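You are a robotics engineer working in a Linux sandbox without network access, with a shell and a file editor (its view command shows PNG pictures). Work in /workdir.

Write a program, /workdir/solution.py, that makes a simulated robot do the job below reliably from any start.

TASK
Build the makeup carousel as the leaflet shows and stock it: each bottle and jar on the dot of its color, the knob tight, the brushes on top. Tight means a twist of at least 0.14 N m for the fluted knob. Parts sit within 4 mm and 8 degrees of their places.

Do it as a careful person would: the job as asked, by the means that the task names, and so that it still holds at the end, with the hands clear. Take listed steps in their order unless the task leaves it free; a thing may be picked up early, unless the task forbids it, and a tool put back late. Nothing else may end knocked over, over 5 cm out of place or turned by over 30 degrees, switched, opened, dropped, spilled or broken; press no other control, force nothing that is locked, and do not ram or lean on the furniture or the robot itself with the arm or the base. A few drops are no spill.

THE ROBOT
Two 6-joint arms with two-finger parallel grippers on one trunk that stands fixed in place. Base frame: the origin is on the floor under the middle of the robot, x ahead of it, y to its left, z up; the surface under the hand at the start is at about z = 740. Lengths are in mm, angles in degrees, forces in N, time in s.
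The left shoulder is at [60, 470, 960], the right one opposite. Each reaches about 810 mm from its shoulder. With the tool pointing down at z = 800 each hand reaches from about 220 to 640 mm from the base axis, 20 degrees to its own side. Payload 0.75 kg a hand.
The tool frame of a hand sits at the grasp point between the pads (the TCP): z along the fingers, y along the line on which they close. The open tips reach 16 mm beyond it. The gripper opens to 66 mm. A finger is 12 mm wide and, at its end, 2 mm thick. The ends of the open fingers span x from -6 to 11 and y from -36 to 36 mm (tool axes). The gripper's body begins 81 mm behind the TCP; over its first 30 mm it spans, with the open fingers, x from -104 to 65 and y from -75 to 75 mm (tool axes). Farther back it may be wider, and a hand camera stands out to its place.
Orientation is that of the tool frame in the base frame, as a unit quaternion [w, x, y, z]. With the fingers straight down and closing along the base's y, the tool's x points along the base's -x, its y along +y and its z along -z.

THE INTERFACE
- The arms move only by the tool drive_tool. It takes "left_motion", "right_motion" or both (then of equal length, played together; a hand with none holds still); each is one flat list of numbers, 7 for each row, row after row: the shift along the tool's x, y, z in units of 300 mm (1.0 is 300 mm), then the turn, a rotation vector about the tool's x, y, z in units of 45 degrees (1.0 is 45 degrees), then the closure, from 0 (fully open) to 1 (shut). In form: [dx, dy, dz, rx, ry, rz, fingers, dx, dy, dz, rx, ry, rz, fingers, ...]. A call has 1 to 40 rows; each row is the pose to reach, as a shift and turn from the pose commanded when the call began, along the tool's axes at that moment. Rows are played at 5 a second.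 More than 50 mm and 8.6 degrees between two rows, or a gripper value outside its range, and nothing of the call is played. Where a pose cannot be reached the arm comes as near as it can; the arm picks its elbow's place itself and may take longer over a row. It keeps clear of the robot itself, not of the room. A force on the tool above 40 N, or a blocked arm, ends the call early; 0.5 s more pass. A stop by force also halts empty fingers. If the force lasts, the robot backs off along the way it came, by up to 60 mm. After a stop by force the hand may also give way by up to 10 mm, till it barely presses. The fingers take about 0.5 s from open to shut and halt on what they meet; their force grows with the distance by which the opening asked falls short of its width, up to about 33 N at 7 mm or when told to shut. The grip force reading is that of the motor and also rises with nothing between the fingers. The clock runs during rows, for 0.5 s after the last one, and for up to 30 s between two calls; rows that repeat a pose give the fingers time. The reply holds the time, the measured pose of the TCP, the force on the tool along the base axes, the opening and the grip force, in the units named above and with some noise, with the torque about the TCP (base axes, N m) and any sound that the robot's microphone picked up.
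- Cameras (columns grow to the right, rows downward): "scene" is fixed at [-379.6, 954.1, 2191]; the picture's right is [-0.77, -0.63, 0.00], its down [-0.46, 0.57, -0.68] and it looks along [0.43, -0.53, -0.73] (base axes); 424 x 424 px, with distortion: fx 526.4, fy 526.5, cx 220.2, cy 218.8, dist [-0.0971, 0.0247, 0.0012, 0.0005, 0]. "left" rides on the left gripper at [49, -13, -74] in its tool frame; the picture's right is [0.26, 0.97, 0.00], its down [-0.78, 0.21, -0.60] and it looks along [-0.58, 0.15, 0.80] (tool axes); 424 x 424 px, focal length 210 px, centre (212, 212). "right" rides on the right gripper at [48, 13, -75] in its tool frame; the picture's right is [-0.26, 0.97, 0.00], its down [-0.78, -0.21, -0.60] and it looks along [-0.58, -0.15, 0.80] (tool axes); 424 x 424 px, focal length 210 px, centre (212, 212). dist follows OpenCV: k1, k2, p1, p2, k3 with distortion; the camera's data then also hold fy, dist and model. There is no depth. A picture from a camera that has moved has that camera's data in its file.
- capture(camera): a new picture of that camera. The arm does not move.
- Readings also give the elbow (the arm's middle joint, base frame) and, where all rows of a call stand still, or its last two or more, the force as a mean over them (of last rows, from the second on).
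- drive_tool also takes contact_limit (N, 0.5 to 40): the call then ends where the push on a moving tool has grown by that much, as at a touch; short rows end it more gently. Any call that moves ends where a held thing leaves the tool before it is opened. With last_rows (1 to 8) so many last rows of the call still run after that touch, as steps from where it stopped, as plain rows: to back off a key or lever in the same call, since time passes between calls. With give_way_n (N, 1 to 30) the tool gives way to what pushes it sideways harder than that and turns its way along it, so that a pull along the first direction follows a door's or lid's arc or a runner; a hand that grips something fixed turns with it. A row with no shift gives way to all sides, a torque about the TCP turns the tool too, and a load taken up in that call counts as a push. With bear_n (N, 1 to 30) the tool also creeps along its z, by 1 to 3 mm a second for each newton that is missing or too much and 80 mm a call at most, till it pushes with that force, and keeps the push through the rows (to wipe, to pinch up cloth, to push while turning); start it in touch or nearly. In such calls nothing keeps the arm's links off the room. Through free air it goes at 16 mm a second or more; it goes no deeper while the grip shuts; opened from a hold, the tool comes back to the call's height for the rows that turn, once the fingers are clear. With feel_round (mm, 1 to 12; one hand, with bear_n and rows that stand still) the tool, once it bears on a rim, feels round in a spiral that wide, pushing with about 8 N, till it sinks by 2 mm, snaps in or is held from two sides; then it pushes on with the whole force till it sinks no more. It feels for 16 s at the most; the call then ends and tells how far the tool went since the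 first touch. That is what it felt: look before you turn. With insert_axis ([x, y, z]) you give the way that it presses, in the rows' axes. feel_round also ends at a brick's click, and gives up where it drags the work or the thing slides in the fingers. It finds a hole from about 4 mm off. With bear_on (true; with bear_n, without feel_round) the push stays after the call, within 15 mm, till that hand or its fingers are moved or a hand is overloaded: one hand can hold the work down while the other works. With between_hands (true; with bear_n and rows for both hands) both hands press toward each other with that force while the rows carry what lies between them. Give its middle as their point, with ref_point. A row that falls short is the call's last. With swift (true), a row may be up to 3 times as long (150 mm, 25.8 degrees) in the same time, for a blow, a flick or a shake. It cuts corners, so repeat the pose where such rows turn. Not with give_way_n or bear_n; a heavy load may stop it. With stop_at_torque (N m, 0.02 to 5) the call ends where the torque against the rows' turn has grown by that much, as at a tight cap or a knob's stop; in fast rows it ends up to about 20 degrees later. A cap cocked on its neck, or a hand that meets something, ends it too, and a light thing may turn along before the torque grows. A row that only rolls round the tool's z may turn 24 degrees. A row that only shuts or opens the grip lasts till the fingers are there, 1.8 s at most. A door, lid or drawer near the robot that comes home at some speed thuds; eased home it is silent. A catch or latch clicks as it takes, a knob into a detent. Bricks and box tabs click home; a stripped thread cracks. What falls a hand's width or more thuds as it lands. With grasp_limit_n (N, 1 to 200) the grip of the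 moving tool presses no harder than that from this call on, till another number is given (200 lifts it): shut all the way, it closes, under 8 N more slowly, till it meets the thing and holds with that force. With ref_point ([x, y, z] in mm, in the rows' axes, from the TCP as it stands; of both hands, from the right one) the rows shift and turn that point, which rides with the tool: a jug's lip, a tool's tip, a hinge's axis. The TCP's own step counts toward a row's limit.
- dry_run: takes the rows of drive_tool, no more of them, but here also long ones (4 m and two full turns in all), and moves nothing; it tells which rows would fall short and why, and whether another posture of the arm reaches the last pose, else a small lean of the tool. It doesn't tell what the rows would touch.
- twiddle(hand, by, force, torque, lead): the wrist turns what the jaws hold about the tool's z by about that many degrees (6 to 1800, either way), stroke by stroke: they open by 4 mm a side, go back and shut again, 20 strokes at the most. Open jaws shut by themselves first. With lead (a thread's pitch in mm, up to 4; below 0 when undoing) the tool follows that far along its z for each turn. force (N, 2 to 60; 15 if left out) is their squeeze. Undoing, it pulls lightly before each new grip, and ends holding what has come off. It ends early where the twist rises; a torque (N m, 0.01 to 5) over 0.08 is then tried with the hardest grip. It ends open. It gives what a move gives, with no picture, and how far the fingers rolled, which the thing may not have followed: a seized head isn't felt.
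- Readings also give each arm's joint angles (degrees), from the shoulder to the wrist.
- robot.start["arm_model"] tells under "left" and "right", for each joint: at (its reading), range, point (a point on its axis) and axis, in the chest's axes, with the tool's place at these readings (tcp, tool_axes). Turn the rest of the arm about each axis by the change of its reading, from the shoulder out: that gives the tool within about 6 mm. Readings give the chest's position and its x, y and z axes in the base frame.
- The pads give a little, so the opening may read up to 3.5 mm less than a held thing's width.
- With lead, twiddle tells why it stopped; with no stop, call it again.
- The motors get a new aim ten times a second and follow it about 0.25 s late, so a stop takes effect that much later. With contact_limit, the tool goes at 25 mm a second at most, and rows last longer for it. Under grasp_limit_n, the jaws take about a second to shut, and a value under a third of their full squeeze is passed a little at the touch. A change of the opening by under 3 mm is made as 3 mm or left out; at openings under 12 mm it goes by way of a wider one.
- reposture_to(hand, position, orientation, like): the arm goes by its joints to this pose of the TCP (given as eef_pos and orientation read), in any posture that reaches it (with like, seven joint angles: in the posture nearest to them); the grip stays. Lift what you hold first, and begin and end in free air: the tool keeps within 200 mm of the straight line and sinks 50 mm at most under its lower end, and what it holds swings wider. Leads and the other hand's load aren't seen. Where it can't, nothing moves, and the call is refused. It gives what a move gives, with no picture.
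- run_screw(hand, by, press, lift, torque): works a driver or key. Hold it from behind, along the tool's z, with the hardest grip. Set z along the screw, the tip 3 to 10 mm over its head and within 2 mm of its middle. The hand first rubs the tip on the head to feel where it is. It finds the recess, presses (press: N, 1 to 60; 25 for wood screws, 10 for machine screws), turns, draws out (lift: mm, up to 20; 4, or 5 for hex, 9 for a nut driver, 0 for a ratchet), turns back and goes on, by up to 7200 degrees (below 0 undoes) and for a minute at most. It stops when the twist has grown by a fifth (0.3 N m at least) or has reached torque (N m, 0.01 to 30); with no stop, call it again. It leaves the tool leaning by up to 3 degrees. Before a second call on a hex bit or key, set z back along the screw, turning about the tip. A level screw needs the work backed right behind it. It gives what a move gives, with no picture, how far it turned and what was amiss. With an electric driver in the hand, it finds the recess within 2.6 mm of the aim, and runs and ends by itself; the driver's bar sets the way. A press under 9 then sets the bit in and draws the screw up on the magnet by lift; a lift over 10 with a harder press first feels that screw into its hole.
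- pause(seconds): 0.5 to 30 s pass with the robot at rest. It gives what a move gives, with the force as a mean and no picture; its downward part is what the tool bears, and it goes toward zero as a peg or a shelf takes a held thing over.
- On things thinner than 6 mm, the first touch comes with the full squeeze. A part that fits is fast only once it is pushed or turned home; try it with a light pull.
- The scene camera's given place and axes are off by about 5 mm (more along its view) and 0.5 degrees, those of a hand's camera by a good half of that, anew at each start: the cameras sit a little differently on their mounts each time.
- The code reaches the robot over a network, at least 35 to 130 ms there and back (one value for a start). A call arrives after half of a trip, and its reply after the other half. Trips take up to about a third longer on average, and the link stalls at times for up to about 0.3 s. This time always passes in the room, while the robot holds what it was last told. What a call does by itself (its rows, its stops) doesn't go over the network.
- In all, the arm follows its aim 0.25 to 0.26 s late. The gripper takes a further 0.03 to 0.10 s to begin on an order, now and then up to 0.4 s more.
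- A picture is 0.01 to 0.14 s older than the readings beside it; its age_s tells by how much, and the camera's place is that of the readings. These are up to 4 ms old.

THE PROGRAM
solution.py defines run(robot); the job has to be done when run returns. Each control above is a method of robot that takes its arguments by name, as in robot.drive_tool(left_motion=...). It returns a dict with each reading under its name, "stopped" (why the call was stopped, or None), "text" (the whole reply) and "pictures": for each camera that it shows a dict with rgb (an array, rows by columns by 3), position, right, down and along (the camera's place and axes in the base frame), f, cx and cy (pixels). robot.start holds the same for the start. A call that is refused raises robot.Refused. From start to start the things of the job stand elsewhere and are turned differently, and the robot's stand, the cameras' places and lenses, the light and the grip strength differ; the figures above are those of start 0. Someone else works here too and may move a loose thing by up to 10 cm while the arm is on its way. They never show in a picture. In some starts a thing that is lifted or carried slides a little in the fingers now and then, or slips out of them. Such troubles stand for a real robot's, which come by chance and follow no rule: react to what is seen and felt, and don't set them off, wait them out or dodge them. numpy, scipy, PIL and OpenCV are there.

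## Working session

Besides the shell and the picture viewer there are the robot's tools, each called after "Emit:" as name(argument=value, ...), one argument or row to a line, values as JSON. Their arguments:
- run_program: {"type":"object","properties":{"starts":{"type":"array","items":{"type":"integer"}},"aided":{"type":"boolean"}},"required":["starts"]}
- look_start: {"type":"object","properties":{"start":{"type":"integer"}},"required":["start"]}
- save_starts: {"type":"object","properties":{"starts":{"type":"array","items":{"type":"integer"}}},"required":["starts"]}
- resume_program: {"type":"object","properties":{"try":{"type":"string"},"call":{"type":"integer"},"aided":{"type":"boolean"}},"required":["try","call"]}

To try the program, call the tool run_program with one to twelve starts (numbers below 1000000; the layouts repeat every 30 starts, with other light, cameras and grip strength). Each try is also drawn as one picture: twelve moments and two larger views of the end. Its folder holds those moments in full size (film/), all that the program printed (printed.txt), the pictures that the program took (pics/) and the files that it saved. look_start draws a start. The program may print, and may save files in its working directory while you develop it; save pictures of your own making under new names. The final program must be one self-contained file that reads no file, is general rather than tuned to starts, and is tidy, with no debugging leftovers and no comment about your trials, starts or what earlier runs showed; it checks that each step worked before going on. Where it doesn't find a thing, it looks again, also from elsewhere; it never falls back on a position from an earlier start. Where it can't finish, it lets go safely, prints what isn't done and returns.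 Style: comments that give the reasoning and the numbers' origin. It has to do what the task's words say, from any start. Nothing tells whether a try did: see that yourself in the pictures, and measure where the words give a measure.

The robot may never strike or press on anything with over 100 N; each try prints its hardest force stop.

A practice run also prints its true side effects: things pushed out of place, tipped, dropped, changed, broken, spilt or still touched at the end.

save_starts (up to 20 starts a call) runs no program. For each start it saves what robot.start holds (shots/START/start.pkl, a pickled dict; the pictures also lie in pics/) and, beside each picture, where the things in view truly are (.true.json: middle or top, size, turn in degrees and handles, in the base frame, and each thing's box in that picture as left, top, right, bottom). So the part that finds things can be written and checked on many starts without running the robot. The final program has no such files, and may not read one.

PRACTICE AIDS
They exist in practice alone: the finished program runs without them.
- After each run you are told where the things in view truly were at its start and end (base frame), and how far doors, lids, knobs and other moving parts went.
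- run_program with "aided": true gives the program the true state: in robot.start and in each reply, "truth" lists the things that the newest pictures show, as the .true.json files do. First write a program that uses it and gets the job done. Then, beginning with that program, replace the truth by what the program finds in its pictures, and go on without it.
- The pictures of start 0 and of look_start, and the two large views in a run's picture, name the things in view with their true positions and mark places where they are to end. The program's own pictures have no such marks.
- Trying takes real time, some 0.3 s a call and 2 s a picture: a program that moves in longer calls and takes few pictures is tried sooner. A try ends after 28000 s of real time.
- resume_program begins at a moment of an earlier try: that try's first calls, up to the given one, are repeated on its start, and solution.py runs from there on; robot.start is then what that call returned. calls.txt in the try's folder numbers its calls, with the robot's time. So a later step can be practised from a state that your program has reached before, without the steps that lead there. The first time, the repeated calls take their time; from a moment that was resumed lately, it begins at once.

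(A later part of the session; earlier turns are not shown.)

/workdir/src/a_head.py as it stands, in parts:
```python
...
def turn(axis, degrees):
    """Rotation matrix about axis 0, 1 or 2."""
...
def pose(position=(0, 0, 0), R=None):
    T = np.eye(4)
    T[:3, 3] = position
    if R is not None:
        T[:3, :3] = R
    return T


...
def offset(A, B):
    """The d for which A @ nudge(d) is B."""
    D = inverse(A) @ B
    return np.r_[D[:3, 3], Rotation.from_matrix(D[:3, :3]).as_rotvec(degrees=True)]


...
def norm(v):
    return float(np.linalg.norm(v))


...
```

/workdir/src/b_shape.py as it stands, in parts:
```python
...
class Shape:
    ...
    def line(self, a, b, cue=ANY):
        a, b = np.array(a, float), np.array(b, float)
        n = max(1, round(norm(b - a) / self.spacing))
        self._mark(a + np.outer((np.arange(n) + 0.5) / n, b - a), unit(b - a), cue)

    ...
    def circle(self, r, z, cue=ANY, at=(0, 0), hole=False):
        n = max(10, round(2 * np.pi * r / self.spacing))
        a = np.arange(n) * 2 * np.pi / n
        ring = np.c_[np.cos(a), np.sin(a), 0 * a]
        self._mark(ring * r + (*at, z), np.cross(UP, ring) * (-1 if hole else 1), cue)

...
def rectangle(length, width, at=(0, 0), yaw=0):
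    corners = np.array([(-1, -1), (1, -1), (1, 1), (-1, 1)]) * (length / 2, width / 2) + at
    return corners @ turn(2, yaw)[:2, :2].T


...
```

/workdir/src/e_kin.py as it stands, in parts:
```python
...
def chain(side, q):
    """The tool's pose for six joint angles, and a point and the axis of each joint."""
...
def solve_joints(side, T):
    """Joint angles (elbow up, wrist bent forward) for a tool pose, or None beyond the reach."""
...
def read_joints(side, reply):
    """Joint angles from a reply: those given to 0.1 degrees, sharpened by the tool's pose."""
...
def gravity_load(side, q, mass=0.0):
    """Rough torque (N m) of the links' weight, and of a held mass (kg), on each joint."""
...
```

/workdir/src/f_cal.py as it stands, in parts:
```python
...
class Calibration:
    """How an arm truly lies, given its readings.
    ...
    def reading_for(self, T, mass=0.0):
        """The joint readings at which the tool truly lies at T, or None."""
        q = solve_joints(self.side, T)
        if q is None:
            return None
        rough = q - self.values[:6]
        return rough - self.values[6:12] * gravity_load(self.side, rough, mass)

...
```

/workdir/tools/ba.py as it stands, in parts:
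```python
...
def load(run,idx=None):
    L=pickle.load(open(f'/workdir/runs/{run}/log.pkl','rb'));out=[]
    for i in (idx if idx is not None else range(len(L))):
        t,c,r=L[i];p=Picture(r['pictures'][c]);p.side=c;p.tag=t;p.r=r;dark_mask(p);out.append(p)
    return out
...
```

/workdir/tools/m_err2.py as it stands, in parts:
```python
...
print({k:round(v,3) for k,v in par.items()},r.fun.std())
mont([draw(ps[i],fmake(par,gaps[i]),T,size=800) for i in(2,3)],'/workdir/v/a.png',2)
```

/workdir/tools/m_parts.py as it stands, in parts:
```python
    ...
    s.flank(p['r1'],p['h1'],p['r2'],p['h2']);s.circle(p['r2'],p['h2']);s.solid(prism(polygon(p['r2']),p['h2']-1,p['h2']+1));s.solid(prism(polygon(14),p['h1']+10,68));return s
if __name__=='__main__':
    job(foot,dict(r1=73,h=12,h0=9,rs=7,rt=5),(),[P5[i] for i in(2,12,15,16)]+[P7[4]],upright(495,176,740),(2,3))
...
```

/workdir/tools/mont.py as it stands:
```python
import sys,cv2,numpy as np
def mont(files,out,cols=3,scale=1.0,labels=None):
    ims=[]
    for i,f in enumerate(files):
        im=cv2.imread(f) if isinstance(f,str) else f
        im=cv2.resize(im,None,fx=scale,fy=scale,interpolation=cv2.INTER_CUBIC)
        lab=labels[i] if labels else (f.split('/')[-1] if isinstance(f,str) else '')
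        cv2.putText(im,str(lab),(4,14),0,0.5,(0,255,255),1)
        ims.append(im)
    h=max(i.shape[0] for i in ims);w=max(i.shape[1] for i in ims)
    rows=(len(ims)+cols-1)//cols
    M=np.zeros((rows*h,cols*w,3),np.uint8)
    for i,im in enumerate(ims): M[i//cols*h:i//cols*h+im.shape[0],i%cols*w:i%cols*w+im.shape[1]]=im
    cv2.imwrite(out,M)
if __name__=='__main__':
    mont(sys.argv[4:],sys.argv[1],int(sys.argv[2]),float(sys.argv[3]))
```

View /workdir/start0/pics/000_scene.png

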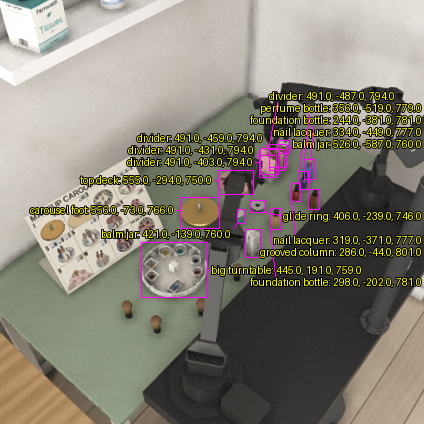

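```bash
cd /workdir; ls shots/0 shots/0/pics; python3 - <<'E'
import json,glob,pickle
for f in sorted(glob.glob('shots/0/pics/*.true.json')):
    d=json.load(open(f)); print(f, type(d), (d if not isinstance(d,list) else d[:2]))
s=pickle.load(open('shots/0/start.pkl','rb')); print(s.keys()); print(s['text'][:1500])
E
```

```text
shots/0:
pics
start.pkl

shots/0/pics:
000_left.json
000_left.png
000_left.true.json
000_right.json
000_right.png
000_right.true.json
000_scene.json
000_scene.png
000_scene.true.json
shots/0/pics/000_left.true.json <class 'dict'> {'time_s': 0.0, 'things': [{'name': 'carousel foot', 'centre': [556.0, -73.0, 766.0], 'size': [150.0, 150.0, 52.0], 'yaw': -91.0, 'tilt': 0, 'foot_top_z': [740.0, 792.0], 'box': [117, 180, 170, 235]}, {'name': 'glide ring', 'centre': [406.0, -239.0, 746.0], 'size': [56.0, 56.0, 12.0], 'yaw': -111.0, 'tilt': 0, 'foot_top_z': [740.0, 752.0], 'box': [33, 103, 71, 138]}, {'name': 'big turntable', 'centre': [445.0, 191.0, 759.0], 'size': [226.0, 226.0, 38.0], 'yaw': -89.0, 'tilt': 0, 'foot_top_z': [740.0, 778.0], 'box': [211, 148, 315, 240]}, {'name': 'nail lacquer', 'centre': [319.0, -371.0, 777.0], 'size': [30.0, 30.0, 74.0], 'yaw': -127.0, 'tilt': 0, 'foot_top_z': [740.0, 814.0]}, {'name': 'nail lacquer', 'centre': [334.0, -449.0, 777.0], 'size': [30.0, 30.0, 74.0], 'yaw': 37.0, 'tilt': 0, 'foot_top_z': [740.0, 814.0]}, {'name': 'balm jar', 'centre': [421.0, -139.0, 760.0], 'size': [41.0, 41.0, 40.0], 'yaw': 176.0, 'tilt': 0, 'foot_top_z': [740.0, 780.0], 'box': [91, 134, 120, 144]}, {'name': 'balm jar', 'centre': [526.0, -587.0, 760.0], 'size': [41.0, 41.0, 40.0], 'yaw': 145.0, 'tilt': 0, 'foot_top_z': [740.0, 780.0]}, {'name': 'foundation bottle', 'centre': [298.0, -202.0, 781.0], 'size': [28.0, 28.0, 83.0], 'yaw': 89.0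, 'tilt': 0, 'foot_top_z': [740.0, 823.0], 'box': [29, 41, 81, 72]}, {'name': 'foundation bottle', 'centre': [244.0, -381.0, 781.0], 'size': [28.0, 28.0, 83.0], 'yaw': -79.0, 'tilt': 0, 'foot_top_z': [740.0, 823.0]}, {'name': 'perfume bottle', 'centre': [356.0, -519.0, 779.0], 'size': [46.0, 24.0, 79.0], 'yaw': -39.0, 'tilt': 0, 'foot_top_z': [740.0, 819.0]}, {'name': 'grooved column', 'centre': [286.0, -44.0, 801.0], 'size': [46.0, 46.0, 122.0], 'yaw': -9.0, 'tilt': 0, 'foot_top_z': [740.0, 862.0], 'box': [141, 67, 186, 110]}, {'name': 'divider', 'centre': [491.0, -403.0, 794.0], 'size': [88.0, 4.0, 100.0], 'yaw': 0.0, 'tilt': 0, 'foot_top_z': [744.0, 844.0]}, {'name': 'divider', 'centre': [491.0, -431.0, 794.0], 'size': [88.0, 4.0, 100.0], 'yaw': 180.0, 'tilt': 0, 'foot_top_z': [744.0, 844.0]}, {'name': 'divider', 'centre': [491.0, -459.0, 794.0], 'size': [88.0, 4.0, 100.0], 'yaw': 0.0, 'tilt': 0, 'foot_top_z': [744.0, 844.0]}, {'name': 'divider', 'centre': [491.0, -487.0, 794.0], 'size': [88.0, 4.0, 100.0], 'yaw': 180.0, 'tilt': 0, 'foot_top_z': [744.0, 844.0]}, {'name': 'top deck', 'centre': [555.0, -294.0, 750.0], 'size': [140.0, 140.0, 20.0], 'yaw': 174.0, 'tilt': 0, 'foot_top_z': [740.0, 760.0]}]}
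shots/0/pics/000_right.true.json <class 'dict'> {'time_s': 0.0, 'things': [{'name': 'carousel foot', 'centre': [556.0, -73.0, 766.0], 'size': [150.0, 150.0, 52.0], 'yaw': -91.0, 'tilt': 0, 'foot_top_z': [740.0, 792.0], 'box': [297, 126, 372, 164]}, {'name': 'glide ring', 'centre': [406.0, -239.0, 746.0], 'size': [56.0, 56.0, 12.0], 'yaw': -111.0, 'tilt': 0, 'foot_top_z': [740.0, 752.0], 'box': [214, 98, 248, 135]}, {'name': 'big turntable', 'centre': [445.0, 191.0, 759.0], 'size': [226.0, 226.0, 38.0], 'yaw': -89.0, 'tilt': 0, 'foot_top_z': [740.0, 778.0]}, {'name': 'nail lacquer', 'centre': [319.0, -371.0, 777.0], 'size': [30.0, 30.0, 74.0], 'yaw': -127.0, 'tilt': 0, 'foot_top_z': [740.0, 814.0], 'box': [115, 77, 145, 102]}, {'name': 'nail lacquer', 'centre': [334.0, -449.0, 777.0], 'size': [30.0, 30.0, 74.0], 'yaw': 37.0, 'tilt': 0, 'foot_top_z': [740.0, 814.0], 'box': [70, 105, 107, 131]}, {'name': 'balm jar', 'centre': [421.0, -139.0, 760.0], 'size': [41.0, 41.0, 40.0], 'yaw': 176.0, 'tilt': 0, 'foot_top_z': [740.0, 780.0], 'box': [278, 92, 312, 124]}, {'name': 'balm jar', 'centre': [526.0, -587.0, 760.0], 'size': [41.0, 41.0, 40.0], 'yaw': 145.0, 'tilt': 0, 'foot_top_z': [740.0, 780.0]}, {'name': 'foundation bottle', 'centre': [298.0, -202.0, 781.0], 'size': [28.0, 28.0, 83.0], 'yaw': 89.0, 'tilt': 0, 'foot_top_z': [740.0, 823.0], 'box': [225, 3, 257, 44]}, {'name': 'foundation bottle', 'centre': [244.0, -381.0, 781.0], 'size': [28.0, 28.0, 83.0], 'yaw': -79.0, 'tilt': 0, 'foot_top_z': [740.0, 823.0], 'box': [63, 2, 116, 48]}, {'name': 'perfume bottle', 'centre': [356.0, -519.0, 779.0], 'size': [46.0, 24.0, 79.0], 'yaw': -39.0, 'tilt': 0, 'foot_top_z': [740.0, 819.0], 'box': [36, 126, 78, 166]}, {'name': 'grooved column', 'centre': [286.0, -44.0, 801.0], 'size': [46.0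, 46.0, 122.0], 'yaw': -9.0, 'tilt': 0, 'foot_top_z': [740.0, 862.0]}, {'name': 'divider', 'centre': [491.0, -403.0, 794.0], 'size': [88.0, 4.0, 100.0], 'yaw': 0.0, 'tilt': 0, 'foot_top_z': [744.0, 844.0], 'box': [141, 170, 173, 219]}, {'name': 'divider', 'centre': [491.0, -431.0, 794.0], 'size': [88.0, 4.0, 100.0], 'yaw': 180.0, 'tilt': 0, 'foot_top_z': [744.0, 844.0], 'box': [133, 175, 158, 239]}, {'name': 'divider', 'centre': [491.0, -459.0, 794.0], 'size': [88.0, 4.0, 100.0], 'yaw': 0.0, 'tilt': 0, 'foot_top_z': [744.0, 844.0], 'box': [113, 179, 142, 226]}, {'name': 'divider', 'centre': [491.0, -487.0, 794.0], 'size': [88.0, 4.0, 100.0], 'yaw': 180.0, 'tilt': 0, 'foot_top_z': [744.0, 844.0], 'box': [105, 183, 118, 203]}, {'name': 'top deck', 'centre': [555.0, -294.0, 750.0], 'size': [140.0, 140.0, 20.0], 'yaw': 174.0, 'tilt': 0, 'foot_top_z': [740.0, 760.0], 'box': [191, 165, 257, 223]}]}
shots/0/pics/000_scene.true.json <class 'dict'> {'time_s': 0.0, 'things': [{'name': 'carousel foot', 'centre': [556.0, -73.0, 766.0], 'size': [150.0, 150.0, 52.0], 'yaw': -91.0, 'tilt': 0, 'foot_top_z': [740.0, 792.0], 'box': [180, 197, 219, 228]}, {'name': 'glide ring', 'centre': [406.0, -239.0, 746.0], 'size': [56.0, 56.0, 12.0], 'yaw': -111.0, 'tilt': 0, 'foot_top_z': [740.0, 752.0], 'box': [250, 200, 265, 212]}, {'name': 'big turntable', 'centre': [445.0, 191.0, 759.0], 'size': [226.0, 226.0, 38.0], 'yaw': -89.0, 'tilt': 0, 'foot_top_z': [740.0, 778.0], 'box': [141, 242, 207, 297]}, {'name': 'nail lacquer', 'centre': [319.0, -371.0, 777.0], 'size': [30.0, 30.0, 74.0], 'yaw': -127.0, 'tilt': 0, 'foot_top_z': [740.0, 814.0], 'box': [291, 183, 300, 201]}, {'name': 'nail lacquer', 'centre': [334.0, -449.0, 777.0], 'size': [30.0, 30.0, 74.0], 'yaw': 37.0, 'tilt': 0, 'foot_top_z': [740.0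, 814.0], 'box': [299, 171, 308, 189]}, {'name': 'balm jar', 'centre': [421.0, -139.0, 760.0], 'size': [41.0, 41.0, 40.0], 'yaw': 176.0, 'tilt': 0, 'foot_top_z': [740.0, 780.0], 'box': [237, 209, 244, 223]}, {'name': 'balm jar', 'centre': [526.0, -587.0, 760.0], 'size': [41.0, 41.0, 40.0], 'yaw': 145.0, 'tilt': 0, 'foot_top_z': [740.0, 780.0], 'box': [278, 140, 289, 153]}, {'name': 'foundation bottle', 'centre': [298.0, -202.0, 781.0], 'size': [28.0, 28.0, 83.0], 'yaw': 89.0, 'tilt': 0, 'foot_top_z': [740.0, 823.0], 'box': [270, 208, 281, 229]}, {'name': 'foundation bottle', 'centre': [244.0, -381.0, 781.0], 'size': [28.0, 28.0, 83.0], 'yaw': -79.0, 'tilt': 0, 'foot_top_z': [740.0, 823.0], 'box': [308, 189, 319, 209]}, {'name': 'perfume bottle', 'centre': [356.0, -519.0, 779.0], 'size': [46.0, 24.0, 79.0], 'yaw': -39.0, 'tilt': 0, 'foot_top_z': [740.0, 819.0], 'box': [304, 159, 314, 179]}, {'name': 'grooved column', 'centre': [286.0, -44.0, 801.0], 'size': [46.0, 46.0, 122.0], 'yaw': -9.0, 'tilt': 0, 'foot_top_z': [740.0, 862.0], 'box': [245, 229, 260, 257]}, {'name': 'divider', 'centre': [491.0, -403.0, 794.0], 'size': [88.0, 4.0, 100.0], 'yaw': 0.0, 'tilt': 0, 'foot_top_z': [744.0, 844.0], 'box': [259, 155, 276, 177]}, {'name': 'divider', 'centre': [491.0, -431.0, 794.0], 'size': [88.0, 4.0, 100.0], 'yaw': 180.0, 'tilt': 0, 'foot_top_z': [744.0, 844.0], 'box': [260, 148, 278, 174]}, {'name': 'divider', 'centre': [491.0, -459.0, 794.0], 'size': [88.0, 4.0, 100.0], 'yaw': 0.0, 'tilt': 0, 'foot_top_z': [744.0, 844.0], 'box': [269, 149, 284, 170]}, {'name': 'divider', 'centre': [491.0, -487.0, 794.0], 'size': [88.0, 4.0, 100.0], 'yaw': 180.0, 'tilt': 0, 'foot_top_z': [744.0, 844.0], 'box': [269, 144, 286, 167]}, {'name': 'top deck', 'centre': [555.0, -294.0, 750.0], 'size':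 [140.0, 140.0, 20.0], 'yaw': 174.0, 'tilt': 0, 'foot_top_z': [740.0, 760.0], 'box': [218, 170, 253, 194]}]}
dict_keys(['stopped', 'text', 'time', 'left_eef_pos', 'left_orientation', 'left_force', 'left_torque', 'left_finger_gap', 'left_grip_force', 'left_joint angles', 'left_elbow', 'right_eef_pos', 'right_orientation', 'right_force', 'right_torque', 'right_finger_gap', 'right_grip_force', 'right_joint angles', 'right_elbow', 'chest position', 'chest axes', 'pictures', 'arm_model'])
time: 0.0
left_eef_pos: [286.9, 28.7, 1073.7]
left_orientation: [-0.005, 0.003, 1.0, 0.008]
left_force: [0.5, 0.3, -0.4]
left_torque: [-0.07, -0.03, 0.0]
left_finger_gap: 65.9
left_grip_force: 0.1
left_joint angles: [62.8, 33.7, 0.0, 37.4, 0.1, 110.0, 62.5]
left_elbow: [159.0, 278.1, 1175.8]
right_eef_pos: [370.9, -284.7, 1052.0]
right_orientation: [-0.005, -0.001, 1.0, -0.004]
right_force: [-0.7, -0.4, -0.5]
right_torque: [0.0, 0.0, 0.0]
right_finger_gap: 65.9
right_grip_force: 0.0
right_joint angles: [30.8, 1.0, 0.0, 90.5, -0.1, 89.4, 30.7]
right_elbow: [114.9, -436.9, 1259.0]
chest position: [-0.1, 0.2, 960.1]
chest axes: [[1.0, 0.0, 0.0], [0.0, 1.0, 0.0], [0.0, 0.0, 1.0]]
```

```bash
cd /workdir; ls runs/007_start16 runs/007_start16/pics | head -60; ls v pics; tail -30 runs/009_start5/printed.txt | cut -c1-600; cat runs/009_start5/calls.txt | head
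```

```text
runs/007_start16:
calls.txt
film
film.png
log.pkl
mov.pkl
pics
printed.txt
solution.py

runs/007_start16/pics:
000_left.json
000_left.png
000_right.json
000_right.png
000_scene.json
000_scene.png
003_left.json
003_left.png
006_left.json
006_left.png
008_left.json
008_left.png
012_left.json
012_left.png
014_left.json
014_left.png
019_right.json
019_right.png
021_right.json
021_right.png
023_right.json
023_right.png
027_right.json
027_right.png
030_right.json
030_right.png
032_right.json
032_right.png
034_right.json
034_right.png
037_right.json
037_right.png
040_right.json
040_right.png
043_right.json
043_right.png
045_right.json
045_right.png
047_right.json
047_right.png
050_right.json
050_right.png
052_right.json
052_right.png
054_right.json
054_right.png
057_right.json
057_right.png
059_right.json
pics:

v:
a.png
b.png
+0.25>+0.11 +0.50>+0.29 +0.75>+0.59 +1.00>+0.78 +0.75>+0.81 +0.50>+0.46 +0.25>+0.29 +0.00>+0.15 -0.25>-0.14 -0.50>-0.31 -1.00>-1.08 +0.00>+0.07 
0 19.3 [0.3 0.4 0.3] [ 0.07  0.06 -0.16 -0.05  0.2   0.11] cmd-meas [-0.07 -0.06  0.16  0.05 -0.2  -0.11] [2.4, -3.4, 1.9]
+0.50>+0.10 +1.00>+0.81 +1.50>+1.21 +2.00>+1.68 +1.50>+1.73 +1.00>+1.78 +0.50>+1.74 +0.00>+1.78 -0.50>+1.11 -1.00>+0.70 -2.00>-0.20 +0.00>-0.01 
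1 29.4 [ 0.1 -0.6  2.7] [-0.06 -0.01 -0.5   0.05  0.41 -0.14] cmd-meas [ 0.06  0.01  0.5  -0.05 -0.41  0.14] [-6.3, 7.5, -1.6]
+0.50>-0.08 +1.00>-0.01 +1.50>+0.93 +2.00>+1.12 +1.50>+1.58 +1.00>+1.26 +0.50>+0.60 +0.00>+0.39 -0.50>-0.57 -1.00>-0.89 -2.00>-1.80 +0.00>-0.51 
2 39.5 [ 0.3 -1.1  0.9] [-0.02  0.19 -0.51 -0.1   0.26  0.02] cmd-meas [ 0.02 -0.19  0.51  0.1  -0.26 -0.02] [5.2, -6.3, 3.1]
+0.75>+0.46 +1.50>+1.44 +2.25>+2.16 +3.00>+2.67 +2.25>+2.37 +1.50>+1.85 +0.75>+0.98 +0.00>+0.31 -0.75>-0.36 -1.50>-1.18 -3.00>-2.62 +0.00>-0.10 
3 49.8 [-0.2 -0.9 -0.3] [-0.04  0.1  -0.11 -0.1  -0.04 -0.01] cmd-meas [ 0.04 -0.1   0.11  0.1   0.04  0.01] [3.6, -5.2, 3.2]
+0.50>+0.23 +1.00>+0.82 +1.50>+0.98 +2.00>+1.70 +1.50>+1.97 +1.00>+1.51 +0.50>+0.63 +0.00>+0.08 -0.50>+0.10 -1.00>-0.62 -2.00>-1.84 +0.00>-0.36 
4 60.0 [ 1.  -1.7 -1.2] [-0.    0.24 -0.18 -0.1  -0.36  0.14] cmd-meas [ 0.   -0.24  0.18  0.1   0.36 -0.14] [4.7, -5.4, 1.6]
time: 60.0
left_eef_pos: [401.0, 78.3, 948.8]
left_orientation: [0.002, 0.384, 0.924, -0.002]
left_force: [4.7, -5.4, 1.6]
left_torque: [-0.07, -0.25, -0.03]
left_finger_gap: 66.0
left_grip_force: 0.1
left_joint angles: [48.9, 34.6, 0.0, 60.2, 0.1, 85.0, 3.8]
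left_elbow: [204.1, 304.9, 1173.0]
right_eef_pos: [313.0, -161.7, 1039.4]
right_orientation: [-0.005, -0.003, 1.0, -0.005]
right_force: [-0.5, -0.5, -0.3]
right_torque: [0.01, 0.03, 0.03]
right_finger_gap: 66.0
right_grip_force: 0.1
right_joint angles: [50.6, 8.3, 0.0, 83.5, 0.1, 89.1, 50.3]
right_elbow: [125.0, -390.9, 1248.1]
left joints allow a turn about the tool's z of: [170.0, -170.0]
chest position: [-0.1, 0.1, 960.1]
chest axes: [[1.0, 0.0, 0.0], [0.0, 1.0, 0.0], [0.0, 0.0, 1.0]]
1 1.8 s drive_tool
2 2.9 s pause
3 4.0 s pause
4 5.7 s pause
5 9.3 s pause
6 10.1 s drive_tool
7 11.0 s drive_tool
8 11.8 s drive_tool
9 12.6 s drive_tool
10 13.5 s drive_tool
```

```bash
cd /workdir; cat > tools/maps.py <<'E'
import json,cv2,numpy as np,sys
def things(n):
    out={}
    for c in('left','right','scene'):
        for t in json.load(open(f'/workdir/shots/{n}/pics/000_{c}.true.json'))['things']: out[(t['name'],*t['centre'])]=t
    return list(out.values())
if __name__=='__main__':
  ims=[]
  for n in range(30):
    s=.29;im=np.full((int(760*s),int(1340*s),3),255,'u1')
    P=lambda x,y:(int((670-y)*s),int((760-x)*s))
    for sy in(470,-470): cv2.circle(im,P(60,sy),int(590*s),(200,200,200),1)
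    for t in things(n):
        x,y,_=t['centre'];col={'carousel foot':(0,160,220),'big turntable':(90,90,90),'top deck':(200,100,255),'divider':(200,100,255),'glide ring':(0,0,0),'grooved column':(255,0,0)}.get(t['name'],(0,120,0))
        if t['name']=='divider':
            a=np.radians(t['yaw']);cv2.line(im,P(x-44*np.cos(a),y-44*np.sin(a)),P(x+44*np.cos(a),y+44*np.sin(a)),col,2)
        else: cv2.circle(im,P(x,y),int(t['size'][0]/2*s),col,-1 if t['size'][0]<60 else 2)
    cv2.putText(im,str(n),(3,14),0,.5,(0,0,255));cv2.rectangle(im,(0,0),im.shape[1::-1],(0,0,0));ims.append(im)
  cv2.imwrite('/workdir/v/a.png',np.vstack([np.hstack(ims[i:i+5]) for i in range(0,30,5)]))
E
python3 tools/maps.py; ls runs/004_start0/pics runs/002_start1/pics | head -40
```

```text
runs/002_start1/pics:
000_left.json
000_left.png
000_right.json
000_right.png
000_scene.json
000_scene.png

runs/004_start0/pics:
000_left.json
000_left.png
000_right.json
000_right.png
000_scene.json
000_scene.png
002_left.json
002_left.png
004_left.json
004_left.png
007_left.json
007_left.png
009_left.json
009_left.png
011_left.json
011_left.png
013_left.json
013_left.png
016_left.json
016_left.png
018_left.json
018_left.png
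020_left.json
020_left.png
022_left.json
022_left.png
025_left.json
025_left.png
```

View /workdir/v/a.png

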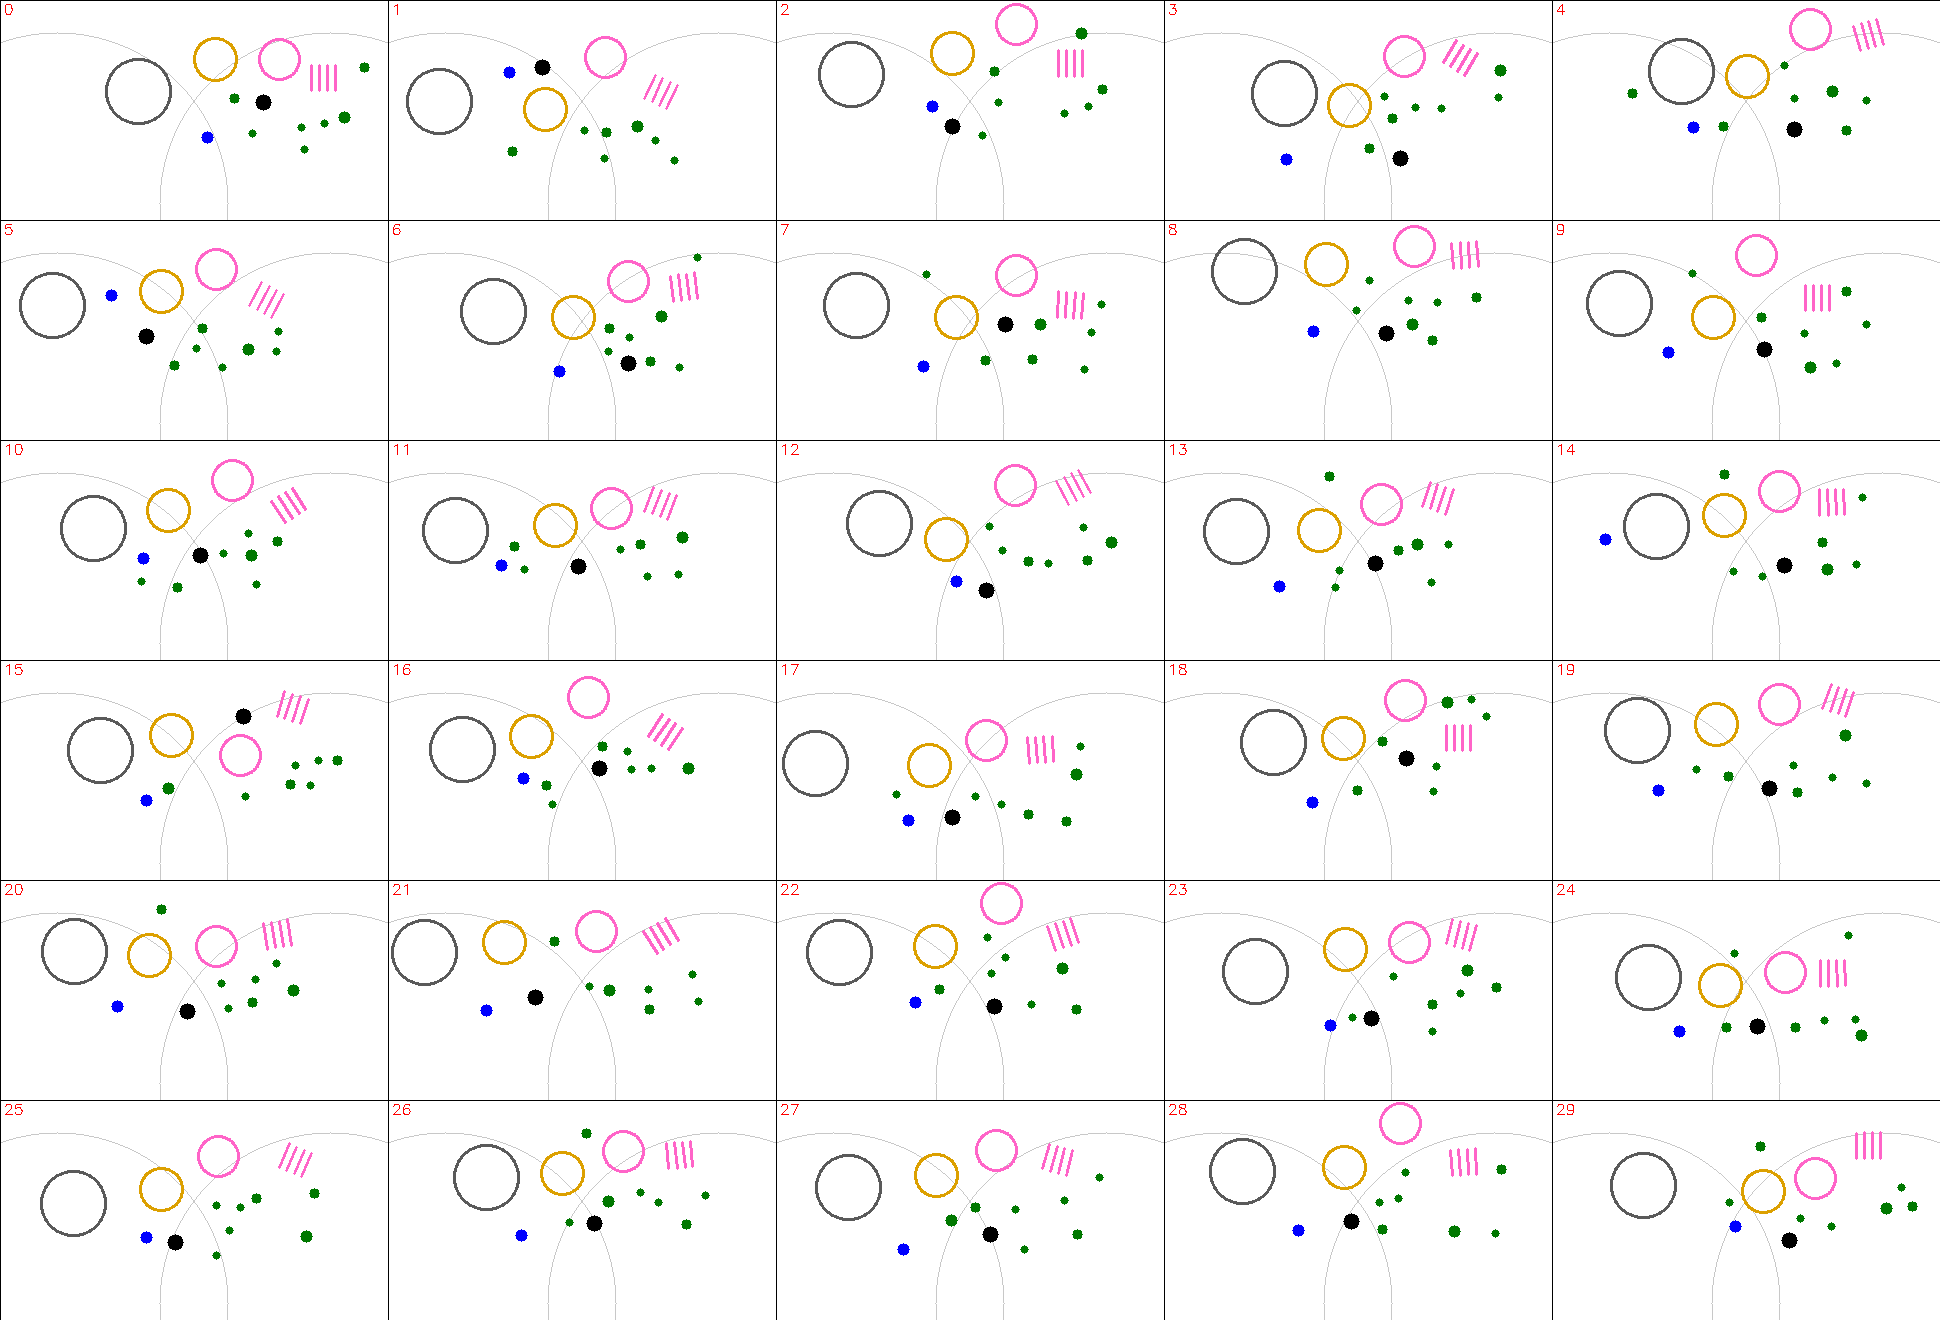

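```bash
cd /workdir; python3 tools/mont.py v/a.png 4 1.1 $(ls runs/004_start0/pics/*left.png | head -8) shots/3/pics/000_left.png shots/3/pics/000_right.png shots/17/pics/000_left.png shots/17/pics/000_right.png; python3 - <<'E'
import pickle
s=pickle.load(open('/workdir/shots/0/start.pkl','rb'))
for j in s['arm_model']['right']['joints'] if 'joints' in s['arm_model']['right'] else [s['arm_model']['right']]: print(j)
E
```

```text
{'at': [30.84, 0.95, 0.0, 90.46, -0.09, 89.4, 30.67], 'range': [[-175.0, 175.0], [-104.0, 70.0], [0.0, 0.0], [2.0, 178.0], [-175.0, 175.0], [-105.0, 126.0], [-175.0, 175.0]], 'point': [[60.0, -470.0, -48.0], [60.0, -470.0, 0.0], [60.0, -470.0, 0.0], [115.4, -436.9, 299.0], [287.1, -334.4, 294.0], [372.9, -283.2, 291.6], [371.7, -284.1, 186.8]], 'axis': [[0.0, 0.0, 1.0], [-0.5126, 0.8586, 0.0], [0.0, 0.0, 0.0], [-0.5126, 0.8586, 0.0], [0.8583, 0.5125, -0.0246], [-0.5127, 0.8586, -0.0016], [-0.0113, -0.0086, -0.9999]], 'slides': [False, False, False, False, False, False, False], 'tcp': [370.7, -284.9, 91.9], 'tool_axes': [[-0.9999, -0.0022, 0.0106], [-0.0023, 1.0, -0.0086], [-0.0105, -0.0086, -0.9999]]}
```

View /workdir/v/a.png

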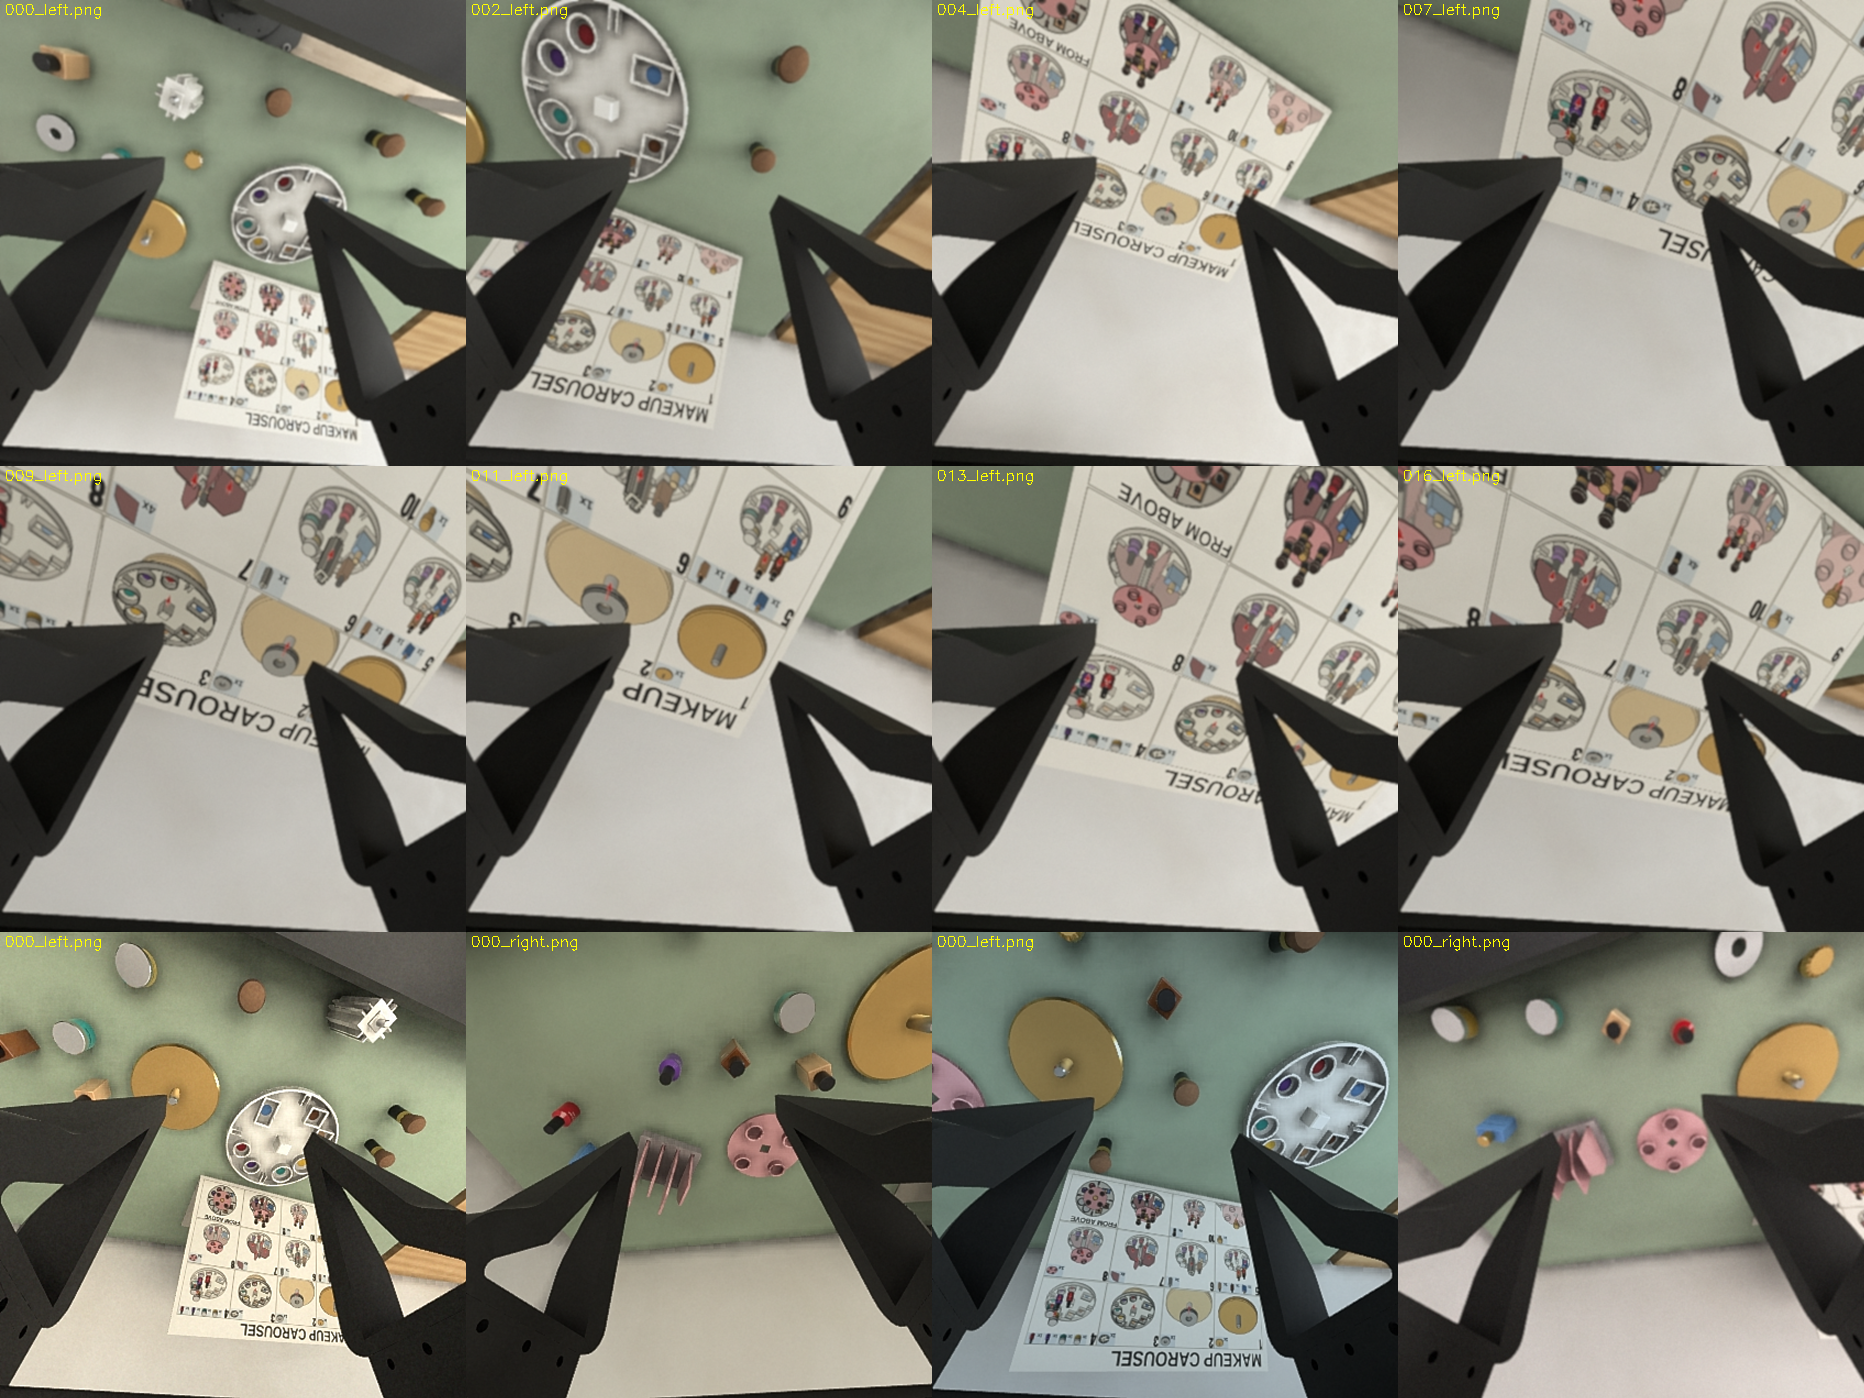

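```bash
cd /workdir; python3 - <<'E'
import sys,pickle,numpy as np
sys.path.insert(0,'tools')
from ba import *
np.set_printoptions(linewidth=200,suppress=True,precision=2)
for run in ('007_start16','008_start16','008_start18'):
    M=pickle.load(open(f'runs/{run}/mov.pkl','rb'))
    for side in('left','right'):
        rows=[];prev=None
        for s,p,R,r in M:
            if s!=side: continue
            c=solve_joints(s,pose(p,R));q=read_joints(s,r)
            if prev is not None: rows.append((c-q,np.sign(q-prev)*(abs(q-prev)>1),gravity_load(s,q)))
            prev=q
        if len(rows)<15: continue
        L,S,G=map(np.array,zip(*rows));print(run,side,len(rows))
        for j in range(6):
            k=S[:,j]!=0;A=np.c_[np.ones(k.sum()),G[k,j],S[k,j],S[k,j]*abs(G[k,j])]
            x=np.linalg.lstsq(A,L[k,j],rcond=1e-6)[0];print('  ',j,x,'res',(L[k,j]-A@x).std().round(2),'G range',G[:,j].min().round(2),G[:,j].max().round(2))
E
```

```text
007_start16 right 21
   0 [0.01 0.   0.1  0.  ] res 0.12 G range 0.0 0.0
   1 [ 0.91 -0.17  0.89 -0.03] res 0.48 G range 2.85 9.38
   2 [-0.23  0.01  4.88 -1.42] res 0.72 G range 2.8 3.57
   3 [-0.41  4.52 -0.04  4.64] res 0.66 G range -0.31 0.35
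   4 [-0.18 -0.2   0.27 -0.09] res 0.48 G range -0.04 0.59
   5 [   0.03 1132.71   -0.1   891.65] res 0.46 G range -0.0 0.0
008_start16 left 63
   0 [-0.19  0.    0.15  0.  ] res 0.17 G range 0.0 0.0
   1 [ 0.63 -0.18  0.01  0.1 ] res 0.26 G range 2.77 7.0
   2 [ 0.27 -0.21  0.97 -0.2 ] res 0.27 G range 3.03 3.9
   3 [ 0.92  0.37 -0.02  0.85] res 0.34 G range -0.23 0.5
   4 [ 0.23 -0.4   0.07  0.2 ] res 0.21 G range -0.23 0.35
   5 [ -0.54   8.91   0.25 -11.48] res 0.29 G range -0.02 0.02
008_start18 left 63
   0 [-0.19  0.    0.03  0.  ] res 0.16 G range 0.0 0.0
   1 [ 1.3  -0.24  0.67  0.01] res 0.29 G range 3.87 8.24
   2 [-1.02  0.25 -1.54  0.57] res 0.48 G range 3.16 3.9
   3 [ 0.71  0.75 -0.05  1.56] res 0.31 G range -0.24 0.51
   4 [ 0.01  0.46  0.15 -0.5 ] res 0.26 G range -0.21 0.35
   5 [-0.47  8.34  0.24 -4.14] res 0.34 G range -0.02 0.02
```

```bash
cd /workdir; cat > src/g_arm.py <<'E'


# -------------------------------------------------------------------------------- motion

OPEN = 66.0


class Trouble(Exception):
    """A step did not work; the message says how."""


class Arm:
    """One arm. It takes true poses, and makes up for its readings' errors and its friction."""

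    def __init__(self, robot, side):
        self.robot, self.side = robot, side
        self.calibration = Calibration(side)
        self.closure = 0.0
        self.held = None
        self.note(robot.start)
        self.aim = self.q.copy()
        # How far (degrees) each joint's aim leads its reading while it moves up (row 0) or down
        # (row 1). These are typical values; each move refines them.
        self.lead = np.array([[0.12, 0.4, 0.4, 0.4, 0.3, 0.25], [-0.12, -1.2, -0.6, -0.4, -0.3, -0.25]])

    def note(self, reply):
        self.reply = reply
        self.q = read_joints(self.side, reply)
        self.gap = reply[self.side + "_finger_gap"]

    @property
    def tool(self):
        return self.calibration.tool(self.q)

    def play(self, aims, closure=None, **options):
        """Plays joint aims as rows. Returns False if the robot ended the call early."""
        self.closure = self.closure if closure is None else closure
        steps = [self.aim]
        for aim in aims:
            d = offset(chain(self.side, steps[-1])[0], chain(self.side, aim)[0])
            n = 1 + int(max(norm(d[:3]) / 45, norm(d[3:]) / 8))   # within the limits for a row
            steps += list(np.linspace(steps[-1], aim, n + 1)[1:])
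        # Twenty rows turn by less than half a circle, so their rotation vectors stay unambiguous.
        for first in range(1, len(steps), 20):
            start, batch = chain(self.side, self.aim)[0], steps[first:first + 20]
            rows = [np.r_[offset(start, chain(self.side, aim)[0]) / np.repeat((300, 45), 3), self.closure]
                    for aim in batch]
            self.note(self.robot.drive_tool(**{self.side + "_motion": np.ravel(rows).tolist()}, **options))
            if self.reply["stopped"] or "out of reach" in self.reply["text"]:
                self.aim = self.q.copy()
                return False
            self.aim = batch[-1]
        return True

    def track(self, readings, **options):
        """Leads the joints through a list of readings."""
        aims, before, lead = [], self.q, self.aim - self.q
        way = np.zeros(6)
        for q in readings:
            moves = np.abs(q - before) > 0.03
            way = np.where(moves, np.sign(q - before), way)
            lead = np.where(moves, np.where(way > 0, *self.lead), lead)
            aims.append(q + lead)
            before = np.where(moves, q, before)
        began = self.q
        if not self.play(aims + aims[-1:], **options):
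            return False
        return True

    def readings_for(self, poses):
        readings = [self.calibration.reading_for(T) for T in poses]
        if any(q is None for q in readings):
            raise Trouble("the %s arm cannot reach there" % self.side)
        return readings

    def swing(self, T):
        """Moves by the joints to a pose, through free air."""
        goal, = self.readings_for([T])
        n = 2 + int(np.abs(goal - self.q).max() / 5)
        return self.track([self.q + (goal - self.q) * s for s in (1 - np.cos(np.pi * np.arange(1, n + 1) / n)) / 2])
E
cat > tools/build.py <<'E'
import sys,glob
src=''.join(open(f).read() for f in sorted(glob.glob('/workdir/src/*.py')))
for f in sys.argv[1:]: src+='\n\n'+open('/workdir/dev/spy.py').read()+'\n\n'+open(f'/workdir/dev/{f}.py').read()
open('/workdir/solution.py','w').write(src);compile(src,'solution.py','exec');print(len(src.splitlines()),'lines')
E
mkdir -p dev; cat > dev/spy.py <<'E'
import pickle, time
class Spy:
    def __init__(s,robot):
        s._r=robot;s.start=robot.start;s.Refused=robot.Refused;s.log=[('start',{},robot.start)];s.tag=None
    def __getattr__(s,name):
        f=getattr(s._r,name)
        def call(**kw):
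            r=f(**kw);s.log.append((name,kw,r));return r
        return call
    def dump(s,**extra): pickle.dump(dict(log=s.log,**extra),open('log.pkl','wb'))
E
cat > dev/survey.py <<'E'
VIEWS=((300,-20,1060,0,0),(440,-8,1030,35,15),(500,15,1020,-40,10),(270,25,1080,70,-10),(390,35,1000,0,0),(530,45,1030,-70,20),(350,55,1060,-15,-12),(500,62,1010,60,0),(450,75,1040,-30,5))
def view(side,r,b,z,yaw,tilt):
    s=MIRROR[side];b*=s
    return pose((*(SHOULDER[side][:2]+r*turn(2,b)[:2,0]),z),turn(2,b+yaw*s)@turn(1,-tilt)@POINTING_DOWN)
def run(robot):
    robot=Spy(robot);arms={s:Arm(robot,s) for s in('left','right')};shots=[]
    park=lambda a:a.swing(view(a.side,260,-10,1080,0,0))
    for a in arms.values(): park(a)
    for a in arms.values():
        for v in VIEWS:
            if not a.swing(view(a.side,*v)): print(a.reply['text'][:300])
            r=robot.capture(camera=a.side);shots.append((a.side,a.q,a.gap,r))
        park(a)
    robot.dump(shots=shots)
E
python3 tools/build.py survey; python3 - <<'E'
exec(open('/workdir/solution.py').read())
for v in VIEWS: print(v,view('right',*v)[:3,3].round(),np.round(solve_joints('right',view('right',*v))))
E
```

```text
619 lines
(300, -20, 1060, 0, 0) [ 342. -573. 1060.] [-20. -11. 102.   0.  89.   0.]
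(440, -8, 1030, 35, 15) [ 496. -531. 1030.] [-12.   8.  87.  10.  74. -41.]
(500, 15, 1020, -40, 10) [ 543. -341. 1020.] [18. 23. 66. -7. 84. 43.]
(270, 25, 1080, 70, -10) [ 305. -356. 1080.] [ 32. -14. 102.  -9.  97. -64.]
(390, 35, 1000, 0, 0) [ 379. -246. 1000.] [35.  7. 93.  0. 80.  0.]
(530, 45, 1030, -70, 20) [ 435.  -95. 1030.] [ 52.  33.  50. -20.  93.  76.]
(350, 55, 1060, -15, -12) [ 261. -183. 1060.] [ 53.   6.  83.   3. 102.  14.]
(500, 62, 1010, 60, 0) [ 295.  -29. 1010.] [ 62.  30.  57.   0.  94. -60.]
(450, 75, 1040, -30, 5) [ 176.  -35. 1040.] [76. 15. 74. -3. 87. 31.]
```

```bash
cd /workdir; sed -i 's/^VIEWS=.*/VIEWS=((300,-6,1060,0,0),(440,-2,1030,35,15),(500,18,1020,-40,10),(270,25,1080,70,-10),(390,35,1000,0,0),(530,45,1030,-70,20),(350,52,1060,-15,-12),(500,58,1010,60,0),(480,66,1040,-30,5))/; s/view(a.side,260,-10,1080,0,0)/view(a.side,260,0,1080,0,0)/' dev/survey.py; python3 tools/build.py survey
```

```text
619 lines
```

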